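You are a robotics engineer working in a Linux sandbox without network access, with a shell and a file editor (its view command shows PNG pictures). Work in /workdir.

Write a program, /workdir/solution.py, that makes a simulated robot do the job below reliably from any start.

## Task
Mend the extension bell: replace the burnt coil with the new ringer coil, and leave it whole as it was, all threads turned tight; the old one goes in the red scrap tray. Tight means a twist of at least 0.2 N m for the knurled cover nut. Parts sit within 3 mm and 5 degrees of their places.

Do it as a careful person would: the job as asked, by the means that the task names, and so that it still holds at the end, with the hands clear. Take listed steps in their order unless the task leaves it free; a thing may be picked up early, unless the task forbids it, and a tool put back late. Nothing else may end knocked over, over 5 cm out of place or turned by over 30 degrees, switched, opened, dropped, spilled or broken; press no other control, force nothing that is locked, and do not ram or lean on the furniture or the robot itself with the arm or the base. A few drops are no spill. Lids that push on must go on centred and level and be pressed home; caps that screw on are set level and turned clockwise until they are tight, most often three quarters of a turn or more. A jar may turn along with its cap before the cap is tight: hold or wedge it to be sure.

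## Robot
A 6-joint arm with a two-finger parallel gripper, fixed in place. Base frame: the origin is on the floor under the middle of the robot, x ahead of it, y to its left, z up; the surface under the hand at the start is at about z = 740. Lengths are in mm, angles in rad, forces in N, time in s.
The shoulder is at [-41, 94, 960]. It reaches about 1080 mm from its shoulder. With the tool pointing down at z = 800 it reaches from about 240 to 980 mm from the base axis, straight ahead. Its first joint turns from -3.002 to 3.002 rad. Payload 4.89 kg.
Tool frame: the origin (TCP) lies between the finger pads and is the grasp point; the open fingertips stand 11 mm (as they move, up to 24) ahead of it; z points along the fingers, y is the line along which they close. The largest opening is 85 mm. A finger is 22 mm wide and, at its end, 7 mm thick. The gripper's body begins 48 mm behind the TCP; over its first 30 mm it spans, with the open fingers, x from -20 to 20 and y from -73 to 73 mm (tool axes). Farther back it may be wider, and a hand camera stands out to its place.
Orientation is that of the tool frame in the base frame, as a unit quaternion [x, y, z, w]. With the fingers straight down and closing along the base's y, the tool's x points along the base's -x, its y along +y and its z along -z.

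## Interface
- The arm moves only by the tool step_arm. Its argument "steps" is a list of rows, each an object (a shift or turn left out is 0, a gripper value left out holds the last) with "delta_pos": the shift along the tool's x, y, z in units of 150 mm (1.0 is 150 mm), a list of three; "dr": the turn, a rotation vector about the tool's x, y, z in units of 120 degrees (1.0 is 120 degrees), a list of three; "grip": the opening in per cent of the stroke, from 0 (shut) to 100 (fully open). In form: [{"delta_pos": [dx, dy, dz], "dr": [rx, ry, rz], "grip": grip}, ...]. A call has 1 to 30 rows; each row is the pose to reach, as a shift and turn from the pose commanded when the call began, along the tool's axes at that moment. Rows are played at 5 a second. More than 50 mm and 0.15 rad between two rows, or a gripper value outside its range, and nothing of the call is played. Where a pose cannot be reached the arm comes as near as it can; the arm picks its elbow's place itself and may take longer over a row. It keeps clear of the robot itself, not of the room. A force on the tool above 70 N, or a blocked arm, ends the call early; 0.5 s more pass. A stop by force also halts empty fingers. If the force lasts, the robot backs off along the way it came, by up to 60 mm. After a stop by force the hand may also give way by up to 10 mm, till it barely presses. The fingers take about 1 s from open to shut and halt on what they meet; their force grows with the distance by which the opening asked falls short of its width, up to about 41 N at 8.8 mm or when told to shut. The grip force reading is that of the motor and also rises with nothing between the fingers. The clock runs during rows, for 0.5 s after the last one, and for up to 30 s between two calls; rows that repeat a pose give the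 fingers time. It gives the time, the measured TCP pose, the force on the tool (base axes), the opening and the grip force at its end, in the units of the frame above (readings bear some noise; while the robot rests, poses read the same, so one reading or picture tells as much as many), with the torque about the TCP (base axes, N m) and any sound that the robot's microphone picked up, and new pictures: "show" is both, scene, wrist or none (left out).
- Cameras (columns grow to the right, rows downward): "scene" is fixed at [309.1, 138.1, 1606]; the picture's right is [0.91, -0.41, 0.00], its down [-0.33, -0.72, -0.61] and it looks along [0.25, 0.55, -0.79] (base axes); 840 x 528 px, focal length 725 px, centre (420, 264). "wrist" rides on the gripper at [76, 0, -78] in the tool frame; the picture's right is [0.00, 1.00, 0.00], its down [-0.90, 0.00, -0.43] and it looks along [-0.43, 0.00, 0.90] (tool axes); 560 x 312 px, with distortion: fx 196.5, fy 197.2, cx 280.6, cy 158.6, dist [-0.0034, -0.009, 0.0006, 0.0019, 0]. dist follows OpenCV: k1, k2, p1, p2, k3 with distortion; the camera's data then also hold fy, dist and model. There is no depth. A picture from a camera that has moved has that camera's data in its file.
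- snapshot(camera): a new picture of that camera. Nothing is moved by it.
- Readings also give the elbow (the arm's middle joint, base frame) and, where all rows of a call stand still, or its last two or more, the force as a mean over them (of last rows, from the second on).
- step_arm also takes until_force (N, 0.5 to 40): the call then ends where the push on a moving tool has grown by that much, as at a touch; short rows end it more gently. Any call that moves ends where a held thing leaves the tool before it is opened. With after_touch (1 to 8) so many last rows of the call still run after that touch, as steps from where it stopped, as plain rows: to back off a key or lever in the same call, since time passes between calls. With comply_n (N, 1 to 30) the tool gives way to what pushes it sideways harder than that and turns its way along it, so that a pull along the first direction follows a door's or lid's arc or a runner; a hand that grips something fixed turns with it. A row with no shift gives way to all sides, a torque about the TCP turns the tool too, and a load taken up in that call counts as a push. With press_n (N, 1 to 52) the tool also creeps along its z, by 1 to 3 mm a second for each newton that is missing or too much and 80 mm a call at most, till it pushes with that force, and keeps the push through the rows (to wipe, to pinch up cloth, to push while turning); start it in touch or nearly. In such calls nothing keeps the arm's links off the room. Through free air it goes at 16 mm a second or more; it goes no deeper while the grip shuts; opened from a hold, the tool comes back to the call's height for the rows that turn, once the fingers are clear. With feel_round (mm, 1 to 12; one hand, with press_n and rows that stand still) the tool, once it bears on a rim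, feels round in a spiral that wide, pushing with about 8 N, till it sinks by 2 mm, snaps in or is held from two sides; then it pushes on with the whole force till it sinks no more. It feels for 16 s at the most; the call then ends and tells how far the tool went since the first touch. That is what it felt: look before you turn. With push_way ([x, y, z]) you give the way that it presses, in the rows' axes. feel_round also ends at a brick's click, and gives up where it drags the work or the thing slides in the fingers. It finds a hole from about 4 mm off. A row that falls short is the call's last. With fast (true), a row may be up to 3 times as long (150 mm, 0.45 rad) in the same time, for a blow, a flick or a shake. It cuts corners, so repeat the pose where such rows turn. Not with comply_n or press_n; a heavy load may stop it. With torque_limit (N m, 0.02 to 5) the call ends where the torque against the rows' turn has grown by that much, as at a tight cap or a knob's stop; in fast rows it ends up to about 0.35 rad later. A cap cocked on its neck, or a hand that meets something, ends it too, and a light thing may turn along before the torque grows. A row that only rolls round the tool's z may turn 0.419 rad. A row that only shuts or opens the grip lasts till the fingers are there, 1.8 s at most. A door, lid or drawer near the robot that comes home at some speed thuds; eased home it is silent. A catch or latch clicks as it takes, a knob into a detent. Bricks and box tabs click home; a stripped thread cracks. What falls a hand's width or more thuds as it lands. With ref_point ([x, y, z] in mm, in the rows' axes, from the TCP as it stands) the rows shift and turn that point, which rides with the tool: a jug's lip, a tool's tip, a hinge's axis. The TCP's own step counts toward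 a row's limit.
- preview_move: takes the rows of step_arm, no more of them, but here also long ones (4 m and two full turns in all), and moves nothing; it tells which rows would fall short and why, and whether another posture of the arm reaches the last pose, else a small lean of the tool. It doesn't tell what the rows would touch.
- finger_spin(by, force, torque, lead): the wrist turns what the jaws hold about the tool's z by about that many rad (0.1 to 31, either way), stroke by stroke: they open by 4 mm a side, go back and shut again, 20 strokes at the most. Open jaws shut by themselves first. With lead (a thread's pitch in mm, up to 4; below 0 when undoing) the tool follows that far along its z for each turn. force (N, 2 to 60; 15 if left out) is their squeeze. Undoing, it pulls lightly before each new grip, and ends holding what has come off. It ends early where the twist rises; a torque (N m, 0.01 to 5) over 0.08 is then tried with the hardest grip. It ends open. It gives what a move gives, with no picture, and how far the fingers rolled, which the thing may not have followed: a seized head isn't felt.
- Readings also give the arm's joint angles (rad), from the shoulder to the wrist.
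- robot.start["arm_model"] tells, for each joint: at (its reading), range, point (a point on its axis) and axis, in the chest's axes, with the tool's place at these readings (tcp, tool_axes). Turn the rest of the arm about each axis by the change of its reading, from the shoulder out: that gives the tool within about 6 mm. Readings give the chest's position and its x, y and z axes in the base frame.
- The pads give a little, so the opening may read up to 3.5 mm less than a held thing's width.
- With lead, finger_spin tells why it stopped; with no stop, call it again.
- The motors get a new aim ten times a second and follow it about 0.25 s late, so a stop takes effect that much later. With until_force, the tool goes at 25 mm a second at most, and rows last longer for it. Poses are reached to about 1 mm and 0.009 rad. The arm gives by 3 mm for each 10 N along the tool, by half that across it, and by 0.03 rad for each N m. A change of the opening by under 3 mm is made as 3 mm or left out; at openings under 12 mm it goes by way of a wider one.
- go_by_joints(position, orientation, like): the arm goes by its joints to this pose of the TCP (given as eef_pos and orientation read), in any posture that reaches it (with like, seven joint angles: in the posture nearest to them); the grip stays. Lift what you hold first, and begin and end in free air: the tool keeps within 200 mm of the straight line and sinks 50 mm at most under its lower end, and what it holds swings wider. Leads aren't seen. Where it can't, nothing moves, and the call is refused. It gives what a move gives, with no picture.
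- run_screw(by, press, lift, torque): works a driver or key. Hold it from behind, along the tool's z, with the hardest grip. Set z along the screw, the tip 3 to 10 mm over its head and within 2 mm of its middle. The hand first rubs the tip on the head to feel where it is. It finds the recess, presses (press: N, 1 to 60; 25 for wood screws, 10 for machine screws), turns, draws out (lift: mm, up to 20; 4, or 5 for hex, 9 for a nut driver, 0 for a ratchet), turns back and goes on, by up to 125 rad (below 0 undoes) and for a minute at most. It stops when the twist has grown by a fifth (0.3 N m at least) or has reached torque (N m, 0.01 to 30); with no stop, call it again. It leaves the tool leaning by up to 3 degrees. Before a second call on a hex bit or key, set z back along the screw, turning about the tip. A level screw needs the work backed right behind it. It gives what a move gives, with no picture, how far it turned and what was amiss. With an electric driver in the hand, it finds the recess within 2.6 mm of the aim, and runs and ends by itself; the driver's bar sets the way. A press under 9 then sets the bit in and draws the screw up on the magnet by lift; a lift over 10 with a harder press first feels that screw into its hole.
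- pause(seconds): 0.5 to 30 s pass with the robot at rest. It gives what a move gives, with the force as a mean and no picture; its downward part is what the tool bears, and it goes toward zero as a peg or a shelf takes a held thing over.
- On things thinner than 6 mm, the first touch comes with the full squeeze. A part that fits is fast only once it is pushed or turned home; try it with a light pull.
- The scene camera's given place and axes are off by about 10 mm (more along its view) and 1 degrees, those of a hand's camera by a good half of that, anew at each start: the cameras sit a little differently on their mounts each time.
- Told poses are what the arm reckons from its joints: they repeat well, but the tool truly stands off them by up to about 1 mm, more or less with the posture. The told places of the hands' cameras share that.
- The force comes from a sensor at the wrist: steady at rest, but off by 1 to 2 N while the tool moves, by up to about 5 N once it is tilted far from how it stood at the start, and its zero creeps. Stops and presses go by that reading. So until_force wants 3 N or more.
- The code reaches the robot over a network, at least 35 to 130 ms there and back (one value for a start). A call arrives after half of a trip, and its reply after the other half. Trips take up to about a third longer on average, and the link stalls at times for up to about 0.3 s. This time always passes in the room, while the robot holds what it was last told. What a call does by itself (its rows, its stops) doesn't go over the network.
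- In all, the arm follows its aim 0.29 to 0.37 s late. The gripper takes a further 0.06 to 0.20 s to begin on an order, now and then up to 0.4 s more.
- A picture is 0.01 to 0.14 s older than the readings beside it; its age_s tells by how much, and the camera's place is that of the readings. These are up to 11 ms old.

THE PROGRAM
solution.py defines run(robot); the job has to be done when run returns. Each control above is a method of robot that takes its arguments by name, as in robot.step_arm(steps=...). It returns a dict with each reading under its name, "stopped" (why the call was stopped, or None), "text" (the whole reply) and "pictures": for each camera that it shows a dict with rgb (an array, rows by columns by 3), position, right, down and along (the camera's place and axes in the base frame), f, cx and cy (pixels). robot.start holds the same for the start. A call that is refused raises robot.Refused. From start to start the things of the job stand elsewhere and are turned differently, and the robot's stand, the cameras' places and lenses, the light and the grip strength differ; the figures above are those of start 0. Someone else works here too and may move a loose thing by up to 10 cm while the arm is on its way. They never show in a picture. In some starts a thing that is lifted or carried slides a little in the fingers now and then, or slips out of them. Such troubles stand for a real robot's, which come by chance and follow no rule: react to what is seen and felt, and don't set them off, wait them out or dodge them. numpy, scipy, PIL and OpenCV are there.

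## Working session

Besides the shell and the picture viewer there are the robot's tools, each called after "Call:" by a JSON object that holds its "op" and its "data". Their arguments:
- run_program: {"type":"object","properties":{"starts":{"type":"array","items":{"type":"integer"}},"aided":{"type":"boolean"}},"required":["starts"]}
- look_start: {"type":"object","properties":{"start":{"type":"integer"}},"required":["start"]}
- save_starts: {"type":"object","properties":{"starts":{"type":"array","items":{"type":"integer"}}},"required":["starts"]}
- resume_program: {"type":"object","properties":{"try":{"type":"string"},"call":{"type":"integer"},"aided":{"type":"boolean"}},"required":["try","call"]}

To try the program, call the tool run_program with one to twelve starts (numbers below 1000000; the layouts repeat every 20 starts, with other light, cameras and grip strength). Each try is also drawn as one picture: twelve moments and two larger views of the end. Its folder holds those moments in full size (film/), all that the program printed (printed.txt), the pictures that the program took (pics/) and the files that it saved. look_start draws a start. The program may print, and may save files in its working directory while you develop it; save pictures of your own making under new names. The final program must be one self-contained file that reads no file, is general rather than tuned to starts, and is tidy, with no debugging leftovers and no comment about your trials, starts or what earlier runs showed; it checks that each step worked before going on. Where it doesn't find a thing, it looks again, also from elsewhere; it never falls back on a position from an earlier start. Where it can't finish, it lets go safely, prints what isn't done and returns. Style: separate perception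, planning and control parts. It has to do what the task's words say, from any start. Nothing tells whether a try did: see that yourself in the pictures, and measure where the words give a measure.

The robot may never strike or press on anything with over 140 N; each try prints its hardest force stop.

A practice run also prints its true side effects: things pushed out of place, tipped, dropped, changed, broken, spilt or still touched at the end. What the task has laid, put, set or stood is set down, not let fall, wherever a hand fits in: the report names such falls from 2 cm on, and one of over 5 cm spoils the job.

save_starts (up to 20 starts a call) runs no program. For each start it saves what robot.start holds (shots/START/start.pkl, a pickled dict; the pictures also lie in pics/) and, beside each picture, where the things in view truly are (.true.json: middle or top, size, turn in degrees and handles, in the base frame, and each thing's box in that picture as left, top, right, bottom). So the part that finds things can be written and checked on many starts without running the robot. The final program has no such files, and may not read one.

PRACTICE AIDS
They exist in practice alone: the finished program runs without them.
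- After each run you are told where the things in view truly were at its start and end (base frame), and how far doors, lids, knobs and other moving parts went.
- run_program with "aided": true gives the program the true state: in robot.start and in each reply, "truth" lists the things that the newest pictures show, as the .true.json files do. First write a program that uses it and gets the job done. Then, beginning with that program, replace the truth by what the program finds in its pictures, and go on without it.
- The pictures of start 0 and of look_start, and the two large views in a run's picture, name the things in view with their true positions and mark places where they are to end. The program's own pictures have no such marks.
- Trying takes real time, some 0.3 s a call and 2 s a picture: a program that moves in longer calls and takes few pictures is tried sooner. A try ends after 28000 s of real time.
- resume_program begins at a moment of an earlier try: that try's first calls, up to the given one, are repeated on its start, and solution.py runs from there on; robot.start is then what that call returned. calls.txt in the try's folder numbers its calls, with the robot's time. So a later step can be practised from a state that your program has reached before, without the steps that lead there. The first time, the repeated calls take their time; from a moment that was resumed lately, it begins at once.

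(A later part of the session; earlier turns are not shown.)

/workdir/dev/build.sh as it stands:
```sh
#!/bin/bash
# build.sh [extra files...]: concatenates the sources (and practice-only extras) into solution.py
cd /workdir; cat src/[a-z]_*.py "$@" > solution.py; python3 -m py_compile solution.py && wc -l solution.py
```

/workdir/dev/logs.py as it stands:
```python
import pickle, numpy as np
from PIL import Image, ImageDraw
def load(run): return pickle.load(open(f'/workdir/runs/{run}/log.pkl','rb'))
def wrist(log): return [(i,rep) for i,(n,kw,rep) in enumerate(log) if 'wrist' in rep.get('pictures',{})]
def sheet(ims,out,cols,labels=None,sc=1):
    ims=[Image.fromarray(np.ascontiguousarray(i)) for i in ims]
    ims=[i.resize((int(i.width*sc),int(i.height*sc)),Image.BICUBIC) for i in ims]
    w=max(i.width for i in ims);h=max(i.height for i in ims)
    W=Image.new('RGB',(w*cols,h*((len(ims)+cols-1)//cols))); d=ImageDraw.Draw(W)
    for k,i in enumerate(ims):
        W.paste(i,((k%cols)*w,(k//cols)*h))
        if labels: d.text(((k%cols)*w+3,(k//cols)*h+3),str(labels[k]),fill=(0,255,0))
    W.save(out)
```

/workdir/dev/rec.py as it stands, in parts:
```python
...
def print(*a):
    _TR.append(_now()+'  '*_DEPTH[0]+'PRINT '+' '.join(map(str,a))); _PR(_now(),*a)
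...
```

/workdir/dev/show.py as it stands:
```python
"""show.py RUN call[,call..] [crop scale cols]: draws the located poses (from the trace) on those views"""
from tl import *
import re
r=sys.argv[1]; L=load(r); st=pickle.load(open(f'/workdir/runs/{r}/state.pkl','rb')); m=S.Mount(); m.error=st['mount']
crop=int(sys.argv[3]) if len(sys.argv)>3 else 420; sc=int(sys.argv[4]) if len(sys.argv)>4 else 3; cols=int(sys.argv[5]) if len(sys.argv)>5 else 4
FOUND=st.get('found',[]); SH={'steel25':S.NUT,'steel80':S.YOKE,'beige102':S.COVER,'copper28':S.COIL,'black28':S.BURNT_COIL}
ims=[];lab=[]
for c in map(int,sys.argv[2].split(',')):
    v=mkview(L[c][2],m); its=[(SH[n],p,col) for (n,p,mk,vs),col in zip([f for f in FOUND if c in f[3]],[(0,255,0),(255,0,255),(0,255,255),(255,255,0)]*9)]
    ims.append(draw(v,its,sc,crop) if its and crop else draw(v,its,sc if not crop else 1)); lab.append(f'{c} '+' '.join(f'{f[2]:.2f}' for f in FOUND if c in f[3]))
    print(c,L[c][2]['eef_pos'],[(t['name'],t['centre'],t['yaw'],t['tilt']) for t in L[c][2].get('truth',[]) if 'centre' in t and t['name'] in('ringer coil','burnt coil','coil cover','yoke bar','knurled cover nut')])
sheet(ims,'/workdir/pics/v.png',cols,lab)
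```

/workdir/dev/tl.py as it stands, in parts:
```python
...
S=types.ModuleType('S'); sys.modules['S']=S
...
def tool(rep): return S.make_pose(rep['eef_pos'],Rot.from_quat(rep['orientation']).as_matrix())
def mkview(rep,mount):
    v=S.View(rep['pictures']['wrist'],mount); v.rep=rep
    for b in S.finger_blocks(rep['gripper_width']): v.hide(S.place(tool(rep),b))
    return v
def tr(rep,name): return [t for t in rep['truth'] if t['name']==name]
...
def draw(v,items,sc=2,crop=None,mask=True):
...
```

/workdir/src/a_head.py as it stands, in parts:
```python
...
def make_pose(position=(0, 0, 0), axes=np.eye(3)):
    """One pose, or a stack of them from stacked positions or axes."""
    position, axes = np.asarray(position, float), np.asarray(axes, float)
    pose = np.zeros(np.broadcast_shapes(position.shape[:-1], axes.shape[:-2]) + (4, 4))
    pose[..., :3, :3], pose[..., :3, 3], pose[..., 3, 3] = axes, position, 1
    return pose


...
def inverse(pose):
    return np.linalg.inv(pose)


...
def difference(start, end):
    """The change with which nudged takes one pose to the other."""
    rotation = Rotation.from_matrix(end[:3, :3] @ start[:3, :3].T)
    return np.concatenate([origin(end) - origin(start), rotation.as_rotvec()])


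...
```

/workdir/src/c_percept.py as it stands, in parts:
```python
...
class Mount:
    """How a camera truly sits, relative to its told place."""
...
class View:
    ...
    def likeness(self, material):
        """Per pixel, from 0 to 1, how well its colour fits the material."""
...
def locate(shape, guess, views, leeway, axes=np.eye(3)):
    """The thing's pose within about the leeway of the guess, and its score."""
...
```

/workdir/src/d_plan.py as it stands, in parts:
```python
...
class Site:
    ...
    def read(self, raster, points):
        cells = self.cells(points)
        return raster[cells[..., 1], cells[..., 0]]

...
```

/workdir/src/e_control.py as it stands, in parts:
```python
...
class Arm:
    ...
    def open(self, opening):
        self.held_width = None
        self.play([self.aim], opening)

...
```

View /workdir/pics/v.png

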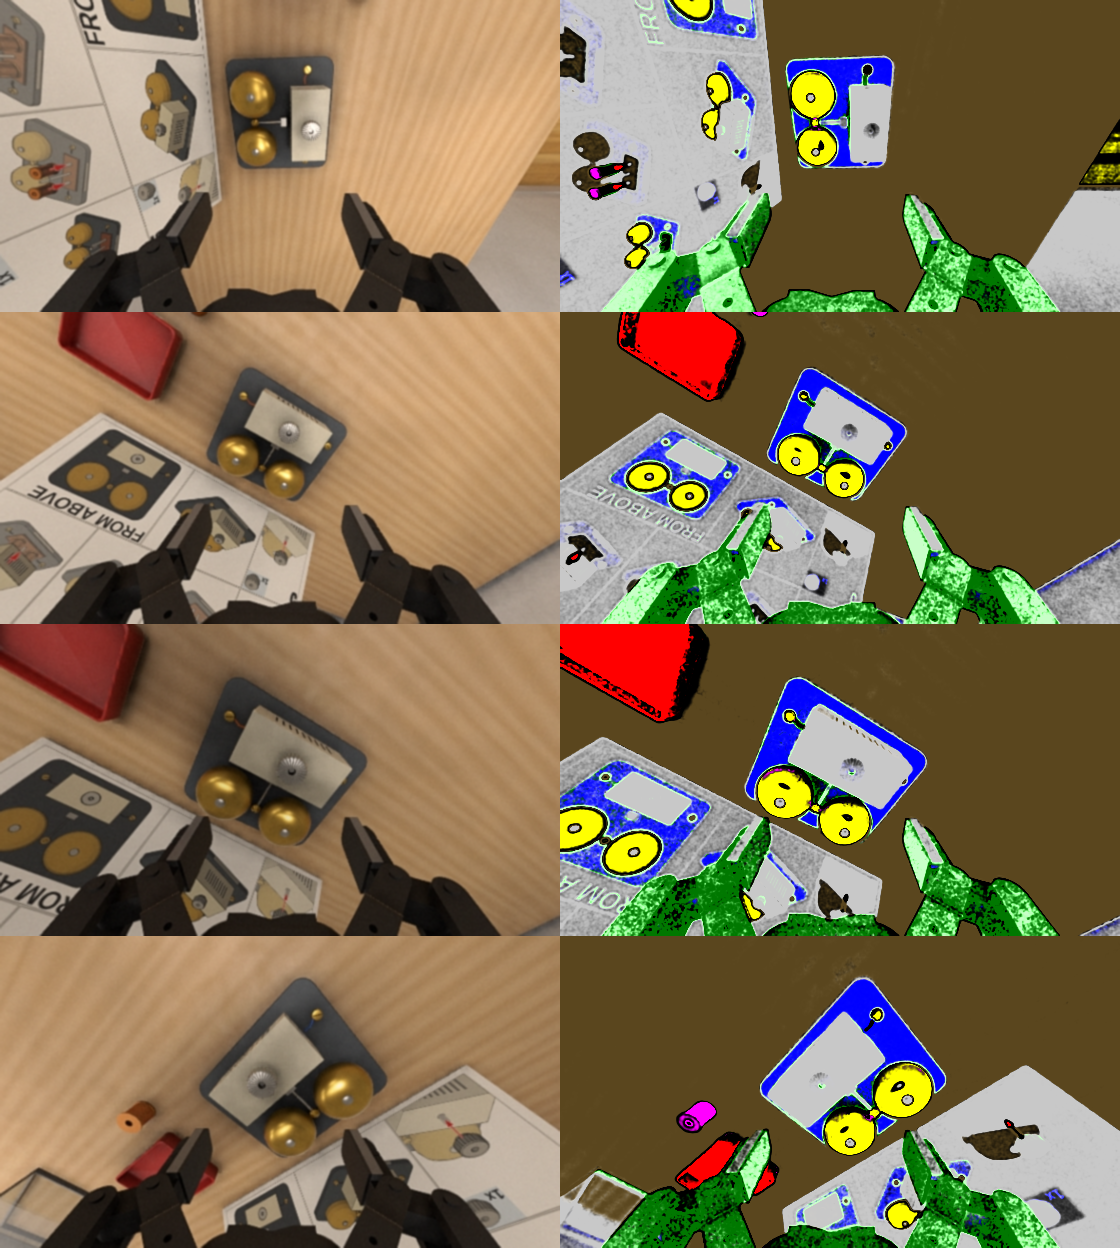

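```bash
cd /workdir/dev; python3 - <<'E'
s=open('logs.py').read()
s=s.replace("def load(run): return pickle.load(open(f'/workdir/runs/{run}/log.pkl','rb'))","""def load(run):
    L=pickle.load(open(f'/workdir/runs/{run}/log.pkl','rb'))
    for i in range(1,len(L)):
        if 'eef_pos' not in L[i][2]:
            for k,v in L[i-1][2].items():
                if k!='pictures': L[i][2].setdefault(k,v)
    return L""")
open('logs.py','w').write(s)
E
python3 show.py 009_start2 107,110,164,168,214,210 0 2 2; python3 - <<'E'
from logs import *
L=load('009_start2')
for c in (168,169,170,171,172,214,215,216,217): print(c,L[c][0],{k:v for k,v in L[c][1].items() if k!='steps'},L[c][2]['eef_pos'],L[c][2]['force'],L[c][2]['stopped'])
print(L[168][2].keys())
E
```

```text
107 [446.3, 511.1, 860.0] [('ringer coil', [447.0, 539.0, 772.0], -89.0, 0), ('ringer coil', [504.0, 668.0, 756.0], 22.0, 0), ('yoke bar', [447.0, 512.0, 792.0], -89.0, 0), ('coil cover', [324.0, 427.0, 764.0], -89.0, 0), ('knurled cover nut', [362.0, 517.0, 748.0], -157.0, 0), ('burnt coil', [448.0, 485.0, 772.0], -89.0, 0)]
110 [447.3, 513.1, 814.5] [('ringer coil', [447.0, 539.0, 772.0], -89.0, 0), ('ringer coil', [504.0, 668.0, 756.0], 22.0, 0), ('yoke bar', [447.0, 512.0, 792.0], -89.0, 0), ('coil cover', [324.0, 427.0, 764.0], -89.0, 0), ('knurled cover nut', [362.0, 517.0, 748.0], -157.0, 0), ('burnt coil', [448.0, 485.0, 772.0], -89.0, 0)]
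164 [504.1, 667.4, 776.4] [('ringer coil', [504.0, 668.0, 756.0], 22.0, 0), ('coil cover', [324.0, 427.0, 764.0], -89.0, 0), ('knurled cover nut', [362.0, 517.0, 748.0], -157.0, 0)]
168 [447.5, 483.7, 856.8] [('ringer coil', [447.0, 539.0, 772.0], -89.0, 0), ('ringer coil', [448.0, 483.0, 836.0], -126.0, 0), ('yoke bar', [333.0, 596.0, 744.0], -89.0, 0), ('coil cover', [324.0, 427.0, 764.0], -89.0, 0), ('knurled cover nut', [362.0, 517.0, 748.0], -157.0, 0), ('burnt coil', [635.0, 335.0, 760.0], -2.0, 0)]
214 [446.9, 511.0, 849.6] [('ringer coil', [448.0, 486.0, 772.0], -126.0, 0), ('coil cover', [447.0, 512.0, 777.0], -89.0, 0), ('knurled cover nut', [447.0, 510.0, 831.0], -74.0, 0)]
210 [362.9, 516.0, 766.8] [('ringer coil', [448.0, 486.0, 772.0], -126.0, 0), ('coil cover', [447.0, 512.0, 777.0], -89.0, 0), ('knurled cover nut', [362.0, 517.0, 748.0], -157.0, 0)]
168 snapshot {'camera': 'wrist'} [447.5, 483.7, 856.8] [0.1, -0.2, -0.6] None
169 step_arm {} [447.4, 484.0, 853.5] [-0.1, -0.4, -0.6] None
170 step_arm {'until_force': 4.0} [447.6, 484.5, 831.8] [-0.2, 2.7, -1.8] stopped in row 10: the force on the tool changed by as much as was asked; the commanded pose now lies on the row's line, as far along as the tool got
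171 step_arm {'press_n': 8, 'feel_round': 3, 'push_way': [-0.005629092043856508, -0.0028845596045632862, 0.9999799961192471]} [447.7, 486.3, 792.6] [0.4, -1.0, 1.1] stopped in row 3: it sank and bears again, or is held from two sides; the commanded pose is now the measured one
172 step_arm {'until_force': 4.0} [447.7, 486.3, 792.6] [0.4, -0.3, 0.8] stopped in row 3: the force on the tool changed by as much as was asked; the commanded pose now lies on the row's line, as far along as the tool got
214 snapshot {'camera': 'wrist'} [446.9, 511.0, 849.6] [0.4, 0.0, -0.2] None
215 step_arm {} [446.7, 511.2, 846.5] [0.5, -0.2, 0.2] None
216 step_arm {'until_force': 4.0} [447.0, 511.3, 840.9] [0.3, -0.3, 0.2] stopped in row 4: the force on the tool changed by as much as was asked; the commanded pose now lies on the row's line, as far along as the tool got
217 step_arm {'press_n': 8, 'feel_round': 3, 'push_way': [-0.007155380988530788, 0.009839899100526402, 0.9999259857152429]} [447.1, 512.3, 835.0] [0.3, 0.5, 1.1] stopped in row 3: it sank and bears again, or is held from two sides; the commanded pose is now the measured one
dict_keys(['stopped', 'text', 'taken', 'truth', 'pictures', 't', 'eef_pos', 'orientation', 'force', 'ft_torque', 'gripper_width', 'grasp_force', 'joint angles', 'elbow', "joints allow a turn about the tool's z of", 'chest position', 'chest axes'])
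```

View /workdir/pics/v.png

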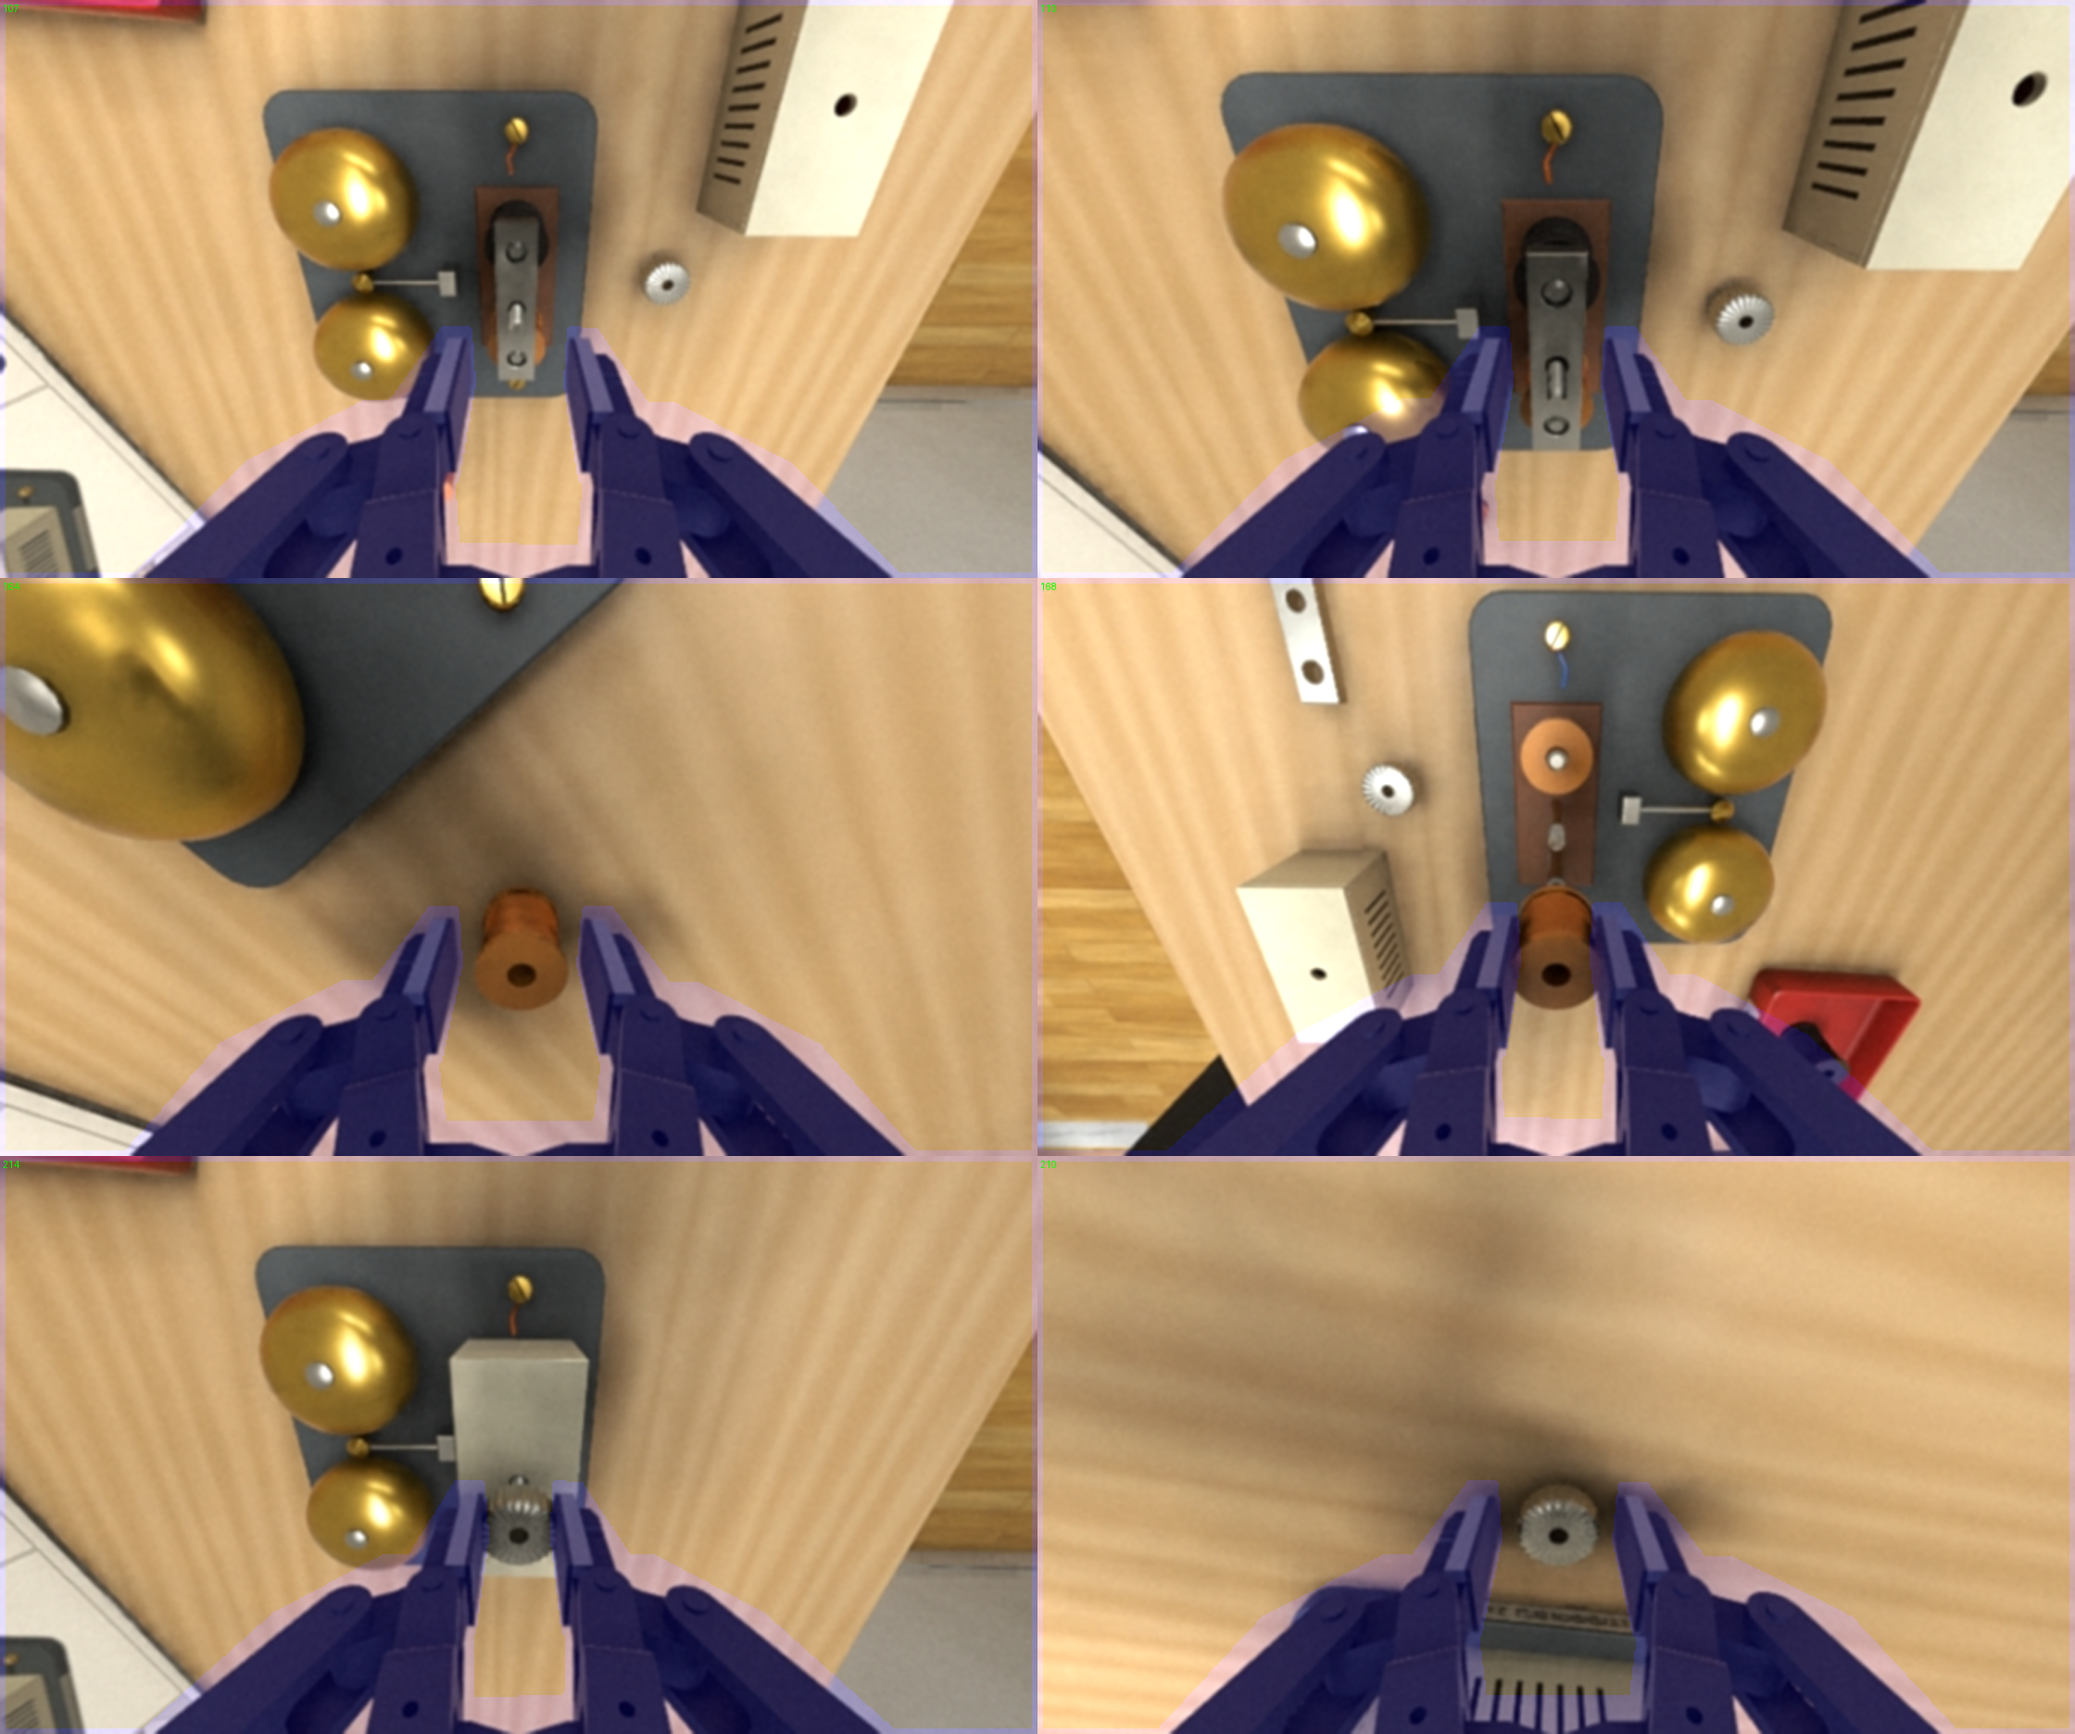

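```bash
cd /workdir/dev; ./build.sh dev/rec.py; python3 - <<'E'
from tl import *
L=load('009_start2'); st=pickle.load(open('/workdir/runs/009_start2/state.pkl','rb')); m=S.Mount(); m.error=st['mount']
print(S.difference(np.eye(4),m.error)*[1,1,1,1000,1000,1000])
ims=[]
for c in (164,168):
    v=mkview(L[c][2],m); print(v.colour[168:232:6,280].T, v.likeness('copper')[168:232:6,280])
    T=tool(L[c][2]); 
    for z in (18.5,19.5,20.5):
        p,mk=S.locate(S.COIL,T@S.make_pose([0,0,z],np.diag([1,-1,-1])),[v],S.HELD,T[:3,:3]); print(c,z,(S.inverse(T)@p)[:3,3],mk)
    ims.append(draw(v,[(S.COIL,p,(0,255,0))],6,500))
    ims.append(cv2.resize(np.dstack([v.likeness('copper')]*3)[160:243,239:322]*255,(500,500)).astype(np.uint8))
sheet(ims,'/workdir/pics/v.png',4)
E
```

```text
1779 solution.py
[ 0.11  2.72 -4.1   2.57  5.32 -4.42]
[[ 0.42  0.42  0.39  0.4   0.3   0.28  0.29  0.47  0.35  0.25  0.28]
 [-0.83 -0.53 -0.49 -0.46 -0.46 -0.45 -0.45 -0.93 -0.73 -0.37 -0.37]
 [-1.54 -0.96 -0.82 -0.78 -0.68 -0.69 -0.7  -1.97 -1.56 -0.81 -0.78]] [0.63 1.   1.   1.   1.   1.   1.   0.   0.56 1.   1.  ]
164 18.5 [ 0.68  0.11 18.08] 0.8465713225606043
164 19.5 [ 0.24  0.1  18.57] 0.8465028903744461
164 20.5 [-0.12  0.08 19.04] 0.8439713709356583
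[[ 0.37  0.45  0.44  0.45  0.31  0.25  0.23  0.58  0.74  0.19  0.21]
 [-0.66 -0.57 -0.56 -0.54 -0.41 -0.29 -0.28 -0.19 -0.14 -0.1  -0.11]
 [-0.92 -0.83 -0.84 -0.89 -0.71 -0.79 -0.84 -3.07 -2.68 -0.86 -0.78]] [1.   1.   1.   1.   1.   0.99 0.81 0.   0.   0.   0.  ]
168 18.5 [ 0.06  0.33 18.48] 0.3685455357301826
168 19.5 [-1.55  0.48 19.74] 0.3714829004960148
168 20.5 [-0.97  0.24 19.96] 0.3861568316932653
```

View /workdir/pics/v.png

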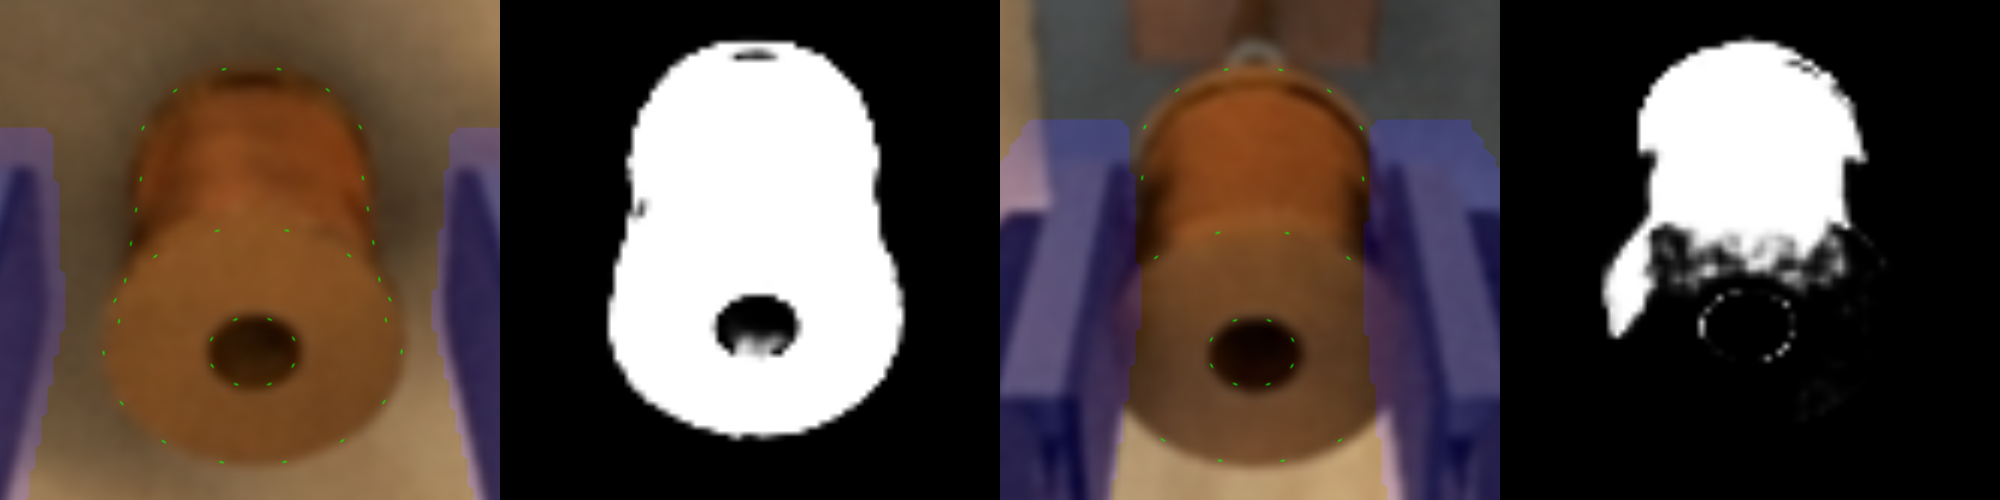

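Call:
{"op": "run_program", "data": {"starts": [0,3,4,8,11,15], "aided": true}}

```text
start 0: the program ran to its end; ended at 647 s after 337 calls; force stops 0; side effects: none; picture: runs/010_start0/film.png
truly, at the start (base frame, mm): bell base middle [584.0, 681.0, 777.0], turned -130.0 degrees; ringer coil middle [405.0, 729.0, 756.0], turned 148.0 degrees; coil cover middle [552.0, 707.0, 777.0], turned -130.0 degrees; knurled cover nut middle [552.0, 707.0, 810.0], turned -130.0 degrees; red scrap tray top [635.0, 435.0, 744.0], turned -93.0 degrees
truly, at the end (base frame, mm): bell base middle [584.0, 682.0, 777.0], turned -130.0 degrees; coil cover middle [552.0, 709.0, 777.0], turned -130.0 degrees; knurled cover nut middle [553.0, 709.0, 810.0], turned 161.0 degrees; burnt coil middle [636.0, 441.0, 760.0], turned -130.0 degrees; red scrap tray top [635.0, 435.0, 744.0], turned -93.0 degrees; bell leaflet middle [863.0, 638.0, 873.0], turned -91.0 degrees; scrap tray middle [635.0, 435.0, 752.0], turned -93.0 degrees
c 137 t 253.6  Trouble: the bell has been moved.
c 199 t 388.6  Trouble: the new coil does not go on.
c 336 t 642.1  The nut is tight at 0.41 N m.
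c 336 t 642.1  The bell is mended.

start 3: the program ran to its end; ended at 764 s after 372 calls; force stops 0; side effects: none; picture: runs/010_start3/film.png
truly, at the start (base frame, mm): bell base middle [730.0, 572.0, 777.0], turned -78.0 degrees; ringer coil middle [673.0, 712.0, 756.0], turned 126.0 degrees; coil cover middle [690.0, 564.0, 777.0], turned -78.0 degrees; knurled cover nut middle [690.0, 564.0, 810.0], turned -78.0 degrees; red scrap tray top [735.0, 285.0, 744.0], turned -93.0 degrees; case cover middle [685.0, 20.0, 778.0], turned -88.0 degrees; scrap tray middle [735.0, 285.0, 752.0], turned -93.0 degrees
truly, at the end (base frame, mm): bell base middle [730.0, 572.0, 777.0], turned -78.0 degrees; coil cover middle [690.0, 563.0, 777.0], turned -78.0 degrees; knurled cover nut middle [690.0, 563.0, 810.0], turned 43.0 degrees; burnt coil middle [736.0, 283.0, 760.0], turned -78.0 degrees; red scrap tray top [735.0, 285.0, 744.0], turned -93.0 degrees; bell leaflet middle [965.0, 572.0, 873.0], turned -95.0 degrees; scrap tray middle [735.0, 285.0, 752.0], turned -93.0 degrees
c  83 t 140.1  Trouble: the part is caught.
c 222 t 485.5  Trouble: the new coil does not go on.
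c 272 t 571.4  Trouble: the cover nut is not where it was.
c 371 t 759.8  The nut is tight at 0.38 N m.
c 371 t 759.8  The bell is mended.

start 4: the program ran to its end; ended at 612 s after 353 calls; force stops 0; side effects: none; picture: runs/010_start4/film.png
truly, at the start (base frame, mm): bell base middle [714.0, 485.0, 777.0], turned -75.0 degrees; ringer coil middle [653.0, 706.0, 756.0], turned 83.0 degrees; coil cover middle [675.0, 474.0, 777.0], turned -75.0 degrees; knurled cover nut middle [675.0, 474.0, 810.0], turned -75.0 degrees; red scrap tray top [735.0, 285.0, 744.0], turned -93.0 degrees; case cover middle [685.0, 20.0, 778.0], turned -88.0 degrees; scrap tray middle [735.0, 285.0, 752.0], turned -93.0 degrees
truly, at the end (base frame, mm): bell base middle [714.0, 485.0, 777.0], turned -75.0 degrees; coil cover middle [674.0, 474.0, 777.0], turned -75.0 degrees; knurled cover nut middle [675.0, 474.0, 810.0], turned -83.0 degrees; burnt coil middle [733.0, 279.0, 758.0], turned 100.0 degrees; red scrap tray top [736.0, 279.0, 744.0], turned -91.0 degrees; scrap tray middle [736.0, 279.0, 752.0], turned -91.0 degrees; bell leaflet middle [947.0, 486.0, 873.0], turned -91.0 degrees
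c 132 t 219.8  Trouble: it slipped out of the fingers.
c 154 t 261.4  Trouble: it slipped out of the fingers.
c 169 t 288.3  Trouble: the burnt coil is not where it was.
c 352 t 607.4  The nut is tight at 0.36 N m.
c 352 t 607.4  The bell is mended.

start 8: the program ran to its end; ended at 475 s after 267 calls; force stops 0; side effects: none; picture: runs/010_start8/film.png
truly, at the start (base frame, mm): bell base middle [423.0, -702.0, 777.0], turned -178.0 degrees; ringer coil middle [248.0, -598.0, 756.0], turned -92.0 degrees; coil cover middle [422.0, -661.0, 777.0], turned -178.0 degrees; knurled cover nut middle [422.0, -661.0, 810.0], turned -178.0 degrees; red scrap tray top [185.0, -685.0, 744.0], turned 177.0 degrees
truly, at the end (base frame, mm): bell base middle [423.0, -702.0, 777.0], turned -178.0 degrees; coil cover middle [422.0, -660.0, 777.0], turned -178.0 degrees; knurled cover nut middle [422.0, -661.0, 810.0], turned 155.0 degrees; burnt coil middle [184.0, -684.0, 760.0], turned -178.0 degrees; red scrap tray top [185.0, -685.0, 744.0], turned 177.0 degrees; bell leaflet middle [377.0, -908.0, 873.0], turned 177.0 degrees; scrap tray middle [185.0, -685.0, 752.0], turned 177.0 degrees
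c 266 t 470.1  The nut is tight at 0.35 N m.
c 266 t 470.1  The bell is mended.

start 11: the program ran to its end; ended at 551 s after 316 calls; force stops 0; side effects: none; picture: runs/010_start11/film.png
truly, at the start (base frame, mm): bell base middle [401.0, -428.0, 777.0], turned -83.0 degrees; ringer coil middle [738.0, -400.0, 756.0], turned 80.0 degrees; coil cover middle [361.0, -434.0, 777.0], turned -83.0 degrees; knurled cover nut middle [360.0, -434.0, 810.0], turned -83.0 degrees; red scrap tray top [332.0, -707.0, 744.0], turned -138.0 degrees; bell leaflet middle [583.0, -692.0, 873.0], turned -136.0 degrees; scrap tray middle [332.0, -707.0, 752.0], turned -138.0 degrees
truly, at the end (base frame, mm): bell base middle [401.0, -430.0, 777.0], turned -82.0 degrees; coil cover middle [361.0, -435.0, 777.0], turned -82.0 degrees; knurled cover nut middle [361.0, -435.0, 810.0], turned -92.0 degrees; burnt coil middle [331.0, -707.0, 760.0], turned -81.0 degrees; red scrap tray top [332.0, -707.0, 744.0], turned -138.0 degrees; scrap tray middle [332.0, -707.0, 752.0], turned -138.0 degrees; bell leaflet middle [583.0, -692.0, 873.0], turned -136.0 degrees
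c  80 t 123.2  Trouble: the part is caught.
c 127 t 209.2  Trouble: it slipped out of the fingers.
c 315 t 546.6  The nut is tight at 0.41 N m.
c 315 t 546.6  The bell is mended.

start 15: the program ran to its end; ended at 700 s after 359 calls; force stops 0; side effects: none; picture: runs/010_start15/film.png
truly, at the start (base frame, mm): bell base middle [508.0, 223.0, 777.0], turned -86.0 degrees; ringer coil middle [491.0, 495.0, 756.0], turned 146.0 degrees; coil cover middle [467.0, 220.0, 777.0], turned -86.0 degrees; knurled cover nut middle [467.0, 220.0, 810.0], turned -86.0 degrees; red scrap tray top [735.0, 135.0, 744.0], turned -93.0 degrees; case cover middle [685.0, -130.0, 778.0], turned -88.0 degrees; distribution case middle [680.0, -385.0, 789.0], turned -90.0 degrees; scrap tray middle [735.0, 135.0, 752.0], turned -93.0 degrees
truly, at the end (base frame, mm): bell base middle [508.0, 223.0, 777.0], turned -86.0 degrees; ringer coil middle [465.0, 247.0, 772.0], turned -86.0 degrees; ringer coil middle [469.0, 193.0, 772.0], turned 109.0 degrees; yoke bar middle [413.0, 377.0, 744.0], turned -86.0 degrees; coil cover middle [493.0, 48.0, 764.0], turned -87.0 degrees; knurled cover nut middle [381.0, 209.0, 748.0], turned -171.0 degrees; burnt coil middle [735.0, 134.0, 760.0], turned -86.0 degrees; red scrap tray top [735.0, 135.0, 744.0], turned -93.0 degrees; scrap tray middle [735.0, 135.0, 752.0], turned -93.0 degrees; case cover middle [685.0, -130.0, 778.0], turned -88.0 degrees
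c 154 t 273.6  Trouble: the new coil does not sit right.
c 184 t 335.5  Trouble: the new coil does not sit right.
c 212 t 389.9  Trouble: the new coil does not sit right.
c 242 t 454.7  Trouble: the new coil does not sit right.
c 272 t 517.1  Trouble: the new coil does not sit right.
c 300 t 572.7  Trouble: the new coil does not sit right.
c 330 t 640.0  Trouble: the new coil does not sit right.
c 358 t 695.2  Trouble: the new coil does not sit right.
c 358 t 695.2  Stopped: a step failed time after time. Not done: fit the new coil, fit the yoke, fit the cover, screw the nut tight.
```

```bash
cd /workdir; cat > dev/tr.sh <<'E'
#!/bin/bash
# tr.sh RUN from to : trace lines for calls from..to
awk -v a=$2 -v b=$3 '{c=substr($0,2,4)+0; if(c>=a&&c<=b) print}' /workdir/runs/$1/trace.txt | grep -v -e 'track_bell.*True' -e 'grip .*True' -e square_grasp | sed -E 's/ t +[0-9.]+ / /; s/G\([^)]*\)//' | cut -c1-${4:-190}
E
chmod +x dev/tr.sh; dev/tr.sh 010_start15 140 186; echo; dev/tr.sh 010_start0 120 215;  python3 dev/show.py 010_start15 150,154,160,166,184 300 3 5 >/dev/null
```

```text
c 140         locate copper28 <490.6 496.7 756.6 h-0.0 t0.1> (v140) -> (<490.6 495.9 756.9 h-0.0 t0.2>,0.89)
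c 141       feel  <490.6 495.9 776.3 h-142.5 t179.8> 5 -> False
c 142       confirm  new coil 0.35 -> <490.4 495.9 757.5 h-0.0 t0.2>
c 143         locate copper28 <490.6 495.9 756.9 h-0.0 t0.2> (v143) -> (<490.4 495.9 757.5 h-0.0 t0.2>,0.87)
c 144       _lift 
c 144         feel  <490.4 495.7 784.6 h-142.5 t179.8> 12 -> False
c 145   _insert  new coil
c 145     fitting_turn  new coil <-0.6 0.0 20.6 h-142.6 t179.7> -> 3.14
c 146     check_load  -> v147
c 147       locate copper28 <469.0 193.6 838.2 h-123.7 t0.1> (v147) -> (<469.3 194.0 838.1 h-123.7 t1.2>,0.42)
c 147       locate copper28 <469.0 193.6 838.2 h-123.7 t0.1> (v147) -> (<469.3 194.2 838.5 h-123.7 t2.2>,0.43)
c 148     feel  <468.2 194.6 787.6 h93.5 t179.7> -> True
c 149     feel_for_hole 
c 150     feel  <468.6 192.7 787.6 h93.9 t179.4> -> True
c 151   _release  -> new coil
c 154   _check_seated  new coil (v154) !! Trouble the new coil does not sit right
c 154     locate copper28 <468.1 193.8 772.0 h-86.6 t0.0> (v154) -> (<469.0 193.1 772.1 h-86.6 t0.1>,0.45)
c 154 PRINT Trouble: the new coil does not sit right.
c 154 recover 
c 155 fit  new coil !! Trouble the new coil does not sit right
c 155   take  new coil
c 155     hunt  new coil
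c 161       seek copper28 (v157,v159,v161) -> (<468.5 193.8 773.6 h7.4 t2.5>,0.61)
c 167       seek copper28 (v163,v165,v167) -> (<468.8 193.4 773.3 h5.4 t1.0>,0.63)
c 167       settled copper28 <468.8 193.4 773.3 h5.4 t1.0> (v163,v165,v167) -> <468.8 193.4 773.3 h5.4 t1.0>
c 167       right_way_up copper28 <468.8 193.4 773.3 h5.4 t1.0> (v163,v165,v167,v157,v159,v161) -> <468.8 193.4 773.3 h5.4 t1.0>
c 167     _pick  new coil 
c 169       confirm  new coil -> <468.3 193.2 773.5 h-174.6 t1.1>
c 170         locate copper28 <468.8 193.4 773.3 h-174.6 t1.0> (v170) -> (<468.3 193.2 773.5 h-174.6 t1.1>,0.83)
c 171       feel  <468.3 192.9 792.9 h-122.1 t178.9> 5 -> False
c 172       confirm  new coil 0.35 -> <468.3 192.7 773.9 h-174.6 t1.2>
c 173         locate copper28 <468.3 193.2 773.5 h-174.6 t1.1> (v173) -> (<468.3 192.7 773.9 h-174.6 t1.2>,0.75)
c 174       _lift 
c 174         feel  <468.5 192.7 857.9 h-122.2 t178.9> 12 -> False
c 175   _insert  new coil
c 175     fitting_turn  new coil <-0.1 0.0 20.2 h52.4 t180.0> -> 3.14
c 176     check_load  -> v177
c 177       locate copper28 <468.3 194.2 837.2 h41.1 t0.1> (v177) -> (<468.4 194.1 837.1 h41.1 t0.8>,0.40)
c 177       locate copper28 <468.3 194.2 837.2 h41.1 t0.1> (v177) -> (<468.2 195.7 831.9 h40.2 t14.7>,0.44)
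c 178     feel  <468.0 194.1 787.2 h93.5 t180.0> -> True
c 179     feel_for_hole 
c 180     feel  <468.9 192.8 787.2 h93.6 t179.6> -> True
c 181   _release  -> new coil
c 184   _check_seated  new coil (v184) !! Trouble the new coil does not sit right
c 184     locate copper28 <468.1 193.9 772.0 h-86.6 t0.0> (v184) -> (<469.1 193.3 772.1 h-86.6 t0.1>,0.43)
c 184 PRINT Trouble: the new coil does not sit right.
c 184 recover 
c 185 fit  new coil !! Trouble the new coil does not sit right
c 185   take  new coil
c 185     hunt  new coil

c 121 scrap  burnt coil !! Trouble the bell has been moved
c 121   take  burnt coil !! Trouble the bell has been moved
c 121     _pick  burnt coil  !! Trouble the bell has been moved
c 122       confirm  burnt coil -> <536.3 689.0 772.2 h-130.3 t0.1>
c 123         locate black28 <536.2 689.3 772.0 h-130.3 t0.0> (v123) -> (<536.3 689.0 772.2 h-130.3 t0.1>,0.80)
c 124       feel  <536.2 689.0 791.6 h-137.8 t179.9> 5 -> False
c 125       confirm  burnt coil 0.35 !! Trouble the bell has been moved
c 126         track_bell  (v126) -> False
c 126         find_bell_again 
c 129           seek_pattern bell (v129) [585.04 683.23 740.  ] 300 -> (<585.5 681.6 740.0 h-132.8 t0.0>,0.97)
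c 137 PRINT Trouble: the bell has been moved.
c 137 recover 
c 138 scrap  burnt coil
c 138   hunt  burnt coil
c 144     seek black28 (v140,v142,v144) -> (<536.0 688.9 773.3 h-5.5 t0.3>,0.76)
c 150     seek black28 (v146,v148,v150) -> (<536.1 688.8 773.5 h-5.2 t0.3>,0.77)
c 150     settled black28 <536.1 688.8 773.5 h-5.2 t0.3> (v146,v148,v150) -> <536.1 688.8 773.5 h-5.2 t0.3>
c 150     right_way_up black28 <536.1 688.8 773.5 h-5.2 t0.3> (v146,v148,v150,v140,v142,v144) -> <536.1 688.8 773.5 h-5.2 t0.3>
c 150   take  burnt coil
c 150     _pick  burnt coil 
c 151       confirm  burnt coil -> <535.5 688.6 773.7 h174.8 t0.3>
c 152         locate black28 <536.1 688.8 773.5 h174.8 t0.3> (v152) -> (<535.5 688.6 773.7 h174.8 t0.3>,0.83)
c 153       feel  <535.6 688.6 793.0 h-132.7 t179.7> 5 -> False
c 154       confirm  burnt coil 0.35 -> <535.9 688.5 774.0 h174.8 t0.2>
c 155         locate black28 <535.5 688.6 773.7 h174.8 t0.3> (v155) -> (<535.9 688.5 774.0 h174.8 t0.2>,0.74)
c 156       _lift 
c 156         feel  <535.6 688.5 857.8 h-132.8 t179.6> 12 -> False
c 159   check_load  -> v160
c 160     locate black28 <636.1 437.3 768.9 h175.0 t0.5> (v160) -> (<636.3 437.7 769.1 h175.0 t0.8>,0.73)
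c 160     locate black28 <636.1 437.3 768.9 h175.0 t0.5> (v160) -> (<636.2 437.6 769.4 h175.0 t0.9>,0.73)
c 160   seek_pattern tray (v160) [635.23 437.29 740.  ] 30 -> (<636.3 441.3 740.0 h-90.3 t0.0>,0.92)
c 160   _set_down  <636.0 440.8 779.6 h-132.8 t180.0> 4.00
c 161     feel  <636.0 440.8 771.6 h-132.8 t180.0> -> True
c 162     _release  -> burnt coil
c 164   confirm  burnt coil -> <637.2 442.1 760.3 h175.1 t0.1>
c 165     locate black28 <636.6 441.7 760.0 h175.1 t0.0> (v165) -> (<637.2 442.1 760.3 h175.1 t0.1>,0.78)
c 165 fit  new coil !! Trouble the new coil does not go on
c 165   take  new coil
c 165     _pick  new coil 
c 166       confirm  new coil -> <406.1 729.1 757.4 h0.0 t0.1>
c 167         locate copper28 <405.9 729.4 757.2 h0.0 t0.1> (v167) -> (<406.1 729.1 757.4 h0.0 t0.1>,0.91)
c 168       feel  <406.1 729.1 776.8 h-127.5 t179.9> 5 -> False
c 169       confirm  new coil 0.35 -> <405.7 729.0 757.9 h0.0 t0.1>
c 170         locate copper28 <406.1 729.1 757.4 h0.0 t0.1> (v170) -> (<405.7 729.0 757.9 h0.0 t0.1>,0.88)
c 171       _lift 
c 171         feel  <406.2 728.8 782.5 h-127.5 t179.8> 12 -> False
c 172   _insert  new coil !! Trouble the new coil does not go on
c 172     fitting_turn  new coil <-0.4 0.0 18.5 h-127.4 t179.9> -> 0.00
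c 173     check_load  -> v174
c 174       locate copper28 <536.1 689.5 837.5 h-3.0 t0.2> (v174) -> (<535.1 688.2 838.6 h-3.0 t0.3>,0.82)
c 174       locate copper28 <536.1 689.5 837.5 h-3.0 t0.2> (v174) -> (<536.5 690.0 837.2 h-3.0 t2.8>,0.79)
c 175     feel  <536.6 690.0 784.4 h-130.2 t179.7> -> True
c 176     feel_for_hole 
c 177     feel  <536.0 689.2 784.4 h-130.5 t179.9> -> True
c 178     feel_for_hole 
c 179     feel  <535.4 687.6 784.4 h-130.8 t179.5> -> True
c 180     _lift 
c 180       feel  <535.4 687.6 855.3 h-130.8 t179.4> 12 -> False
c 182     check_load  -> v183
c 183       locate copper28 <535.7 688.9 837.2 h-2.9 t0.2> (v183) -> (<536.1 689.2 838.0 h-2.9 t0.1>,0.81)
c 183       locate copper28 <535.7 688.9 837.2 h-2.9 t0.2> (v183) -> (<537.8 691.4 835.6 h-2.9 t2.4>,0.80)
c 184     feel  <536.4 690.2 783.6 h-130.3 t179.3> -> True
c 185     feel_for_hole 
c 186     feel  <536.0 688.9 783.6 h-130.3 t179.6> -> True
c 187     feel_for_hole 
c 188     feel  <535.2 687.7 783.6 h-130.3 t179.1> -> True
c 189     _lift 
c 189       feel  <535.2 687.7 854.6 h-130.3 t179.1> 12 -> False
c 191     check_load  -> v192
c 192       locate copper28 <536.0 689.7 837.6 h-2.9 t0.3> (v192) -> (<535.7 689.2 837.7 h-2.9 t0.1>,0.80)
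c 192       locate copper28 <536.0 689.7 837.6 h-2.9 t0.3> (v192) -> (<535.9 689.3 837.5 h-2.9 t0.1>,0.81)
c 193     feel  <536.6 690.2 783.5 h-130.2 t179.1> -> True
c 194     feel_for_hole 
c 195     feel  <535.3 688.7 783.5 h-130.3 t178.2> -> True
c 196     feel_for_hole 
c 197     feel  <535.1 686.9 783.5 h-130.7 t177.7> -> True
c 198     _lift 
c 198       feel  <535.1 686.9 854.2 h-130.7 t177.7> 12 -> False
c 199 PRINT Trouble: the new coil does not go on.
c 199 recover 
c 199   park 
c 199     _set_down  <440.6 709.4 772.7 h-130.7 t180.0> 0.00
c 200       feel  <440.6 709.4 764.7 h-130.7 t180.0> -> True
c 201       _release  -> new coil
c 203 fit  new coil
c 203   take  new coil
c 203     _pick  new coil 
c 204       confirm  new coil -> <441.3 710.3 756.4 h-3.3 t0.1>
c 205         locate copper28 <440.1 708.5 756.0 h-3.3 t0.0> (v205) -> (<441.3 710.3 756.4 h-3.3 t0.1>,0.90)
c 206       feel  <441.3 710.3 775.7 h-130.8 t179.9> 5 -> False
c 207       confirm  new coil 0.35 -> <441.2 710.1 756.8 h-3.3 t0.1>
c 208         locate copper28 <441.3 710.3 756.4 h-3.3 t0.1> (v208) -> (<441.2 710.1 756.8 h-3.3 t0.1>,0.88)
c 209       _lift 
c 209         feel  <441.2 710.1 783.4 h-130.8 t179.8> 12 -> False
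c 210   _insert  new coil
c 210     fitting_turn  new coil <-0.6 0.0 19.3 h-127.4 t179.8> -> 0.00
c 211     check_load  -> v212
c 212       locate copper28 <536.8 688.4 837.9 h-2.8 t0.1> (v212) -> (<536.0 687.3 839.0 h-2.8 t0.5>,0.84)
c 212       locate copper28 <536.8 688.4 837.9 h-2.8 t0.1> (v212) -> (<534.8 685.9 841.6 h-2.8 t0.1>,0.79)
c 213     feel  <536.5 689.9 785.2 h-130.3 t179.6> -> True
c 214     feel_for_hole 
c 215     feel  <535.8 688.1 785.2 h-130.8 t179.0> -> TrueTraceback (most recent call last):
  File "/workdir/dev/show.py", line 9, in <module>
    v=mkview(L[c][2],m); its=[(SH[n],p,col) for (n,p,mk,vs),col in zip([f for f in FOUND if c in f[3]],[(0,255,0),(255,0,255),(0,255,255),(255,255,0)]*9)]
  File "/workdir/dev/tl.py", line 11, in mkview
    v=S.View(rep['pictures']['wrist'],mount); v.rep=rep
             ~~~~~~~~~~~~~~~^^^^^^^^^
KeyError: 'wrist'
```

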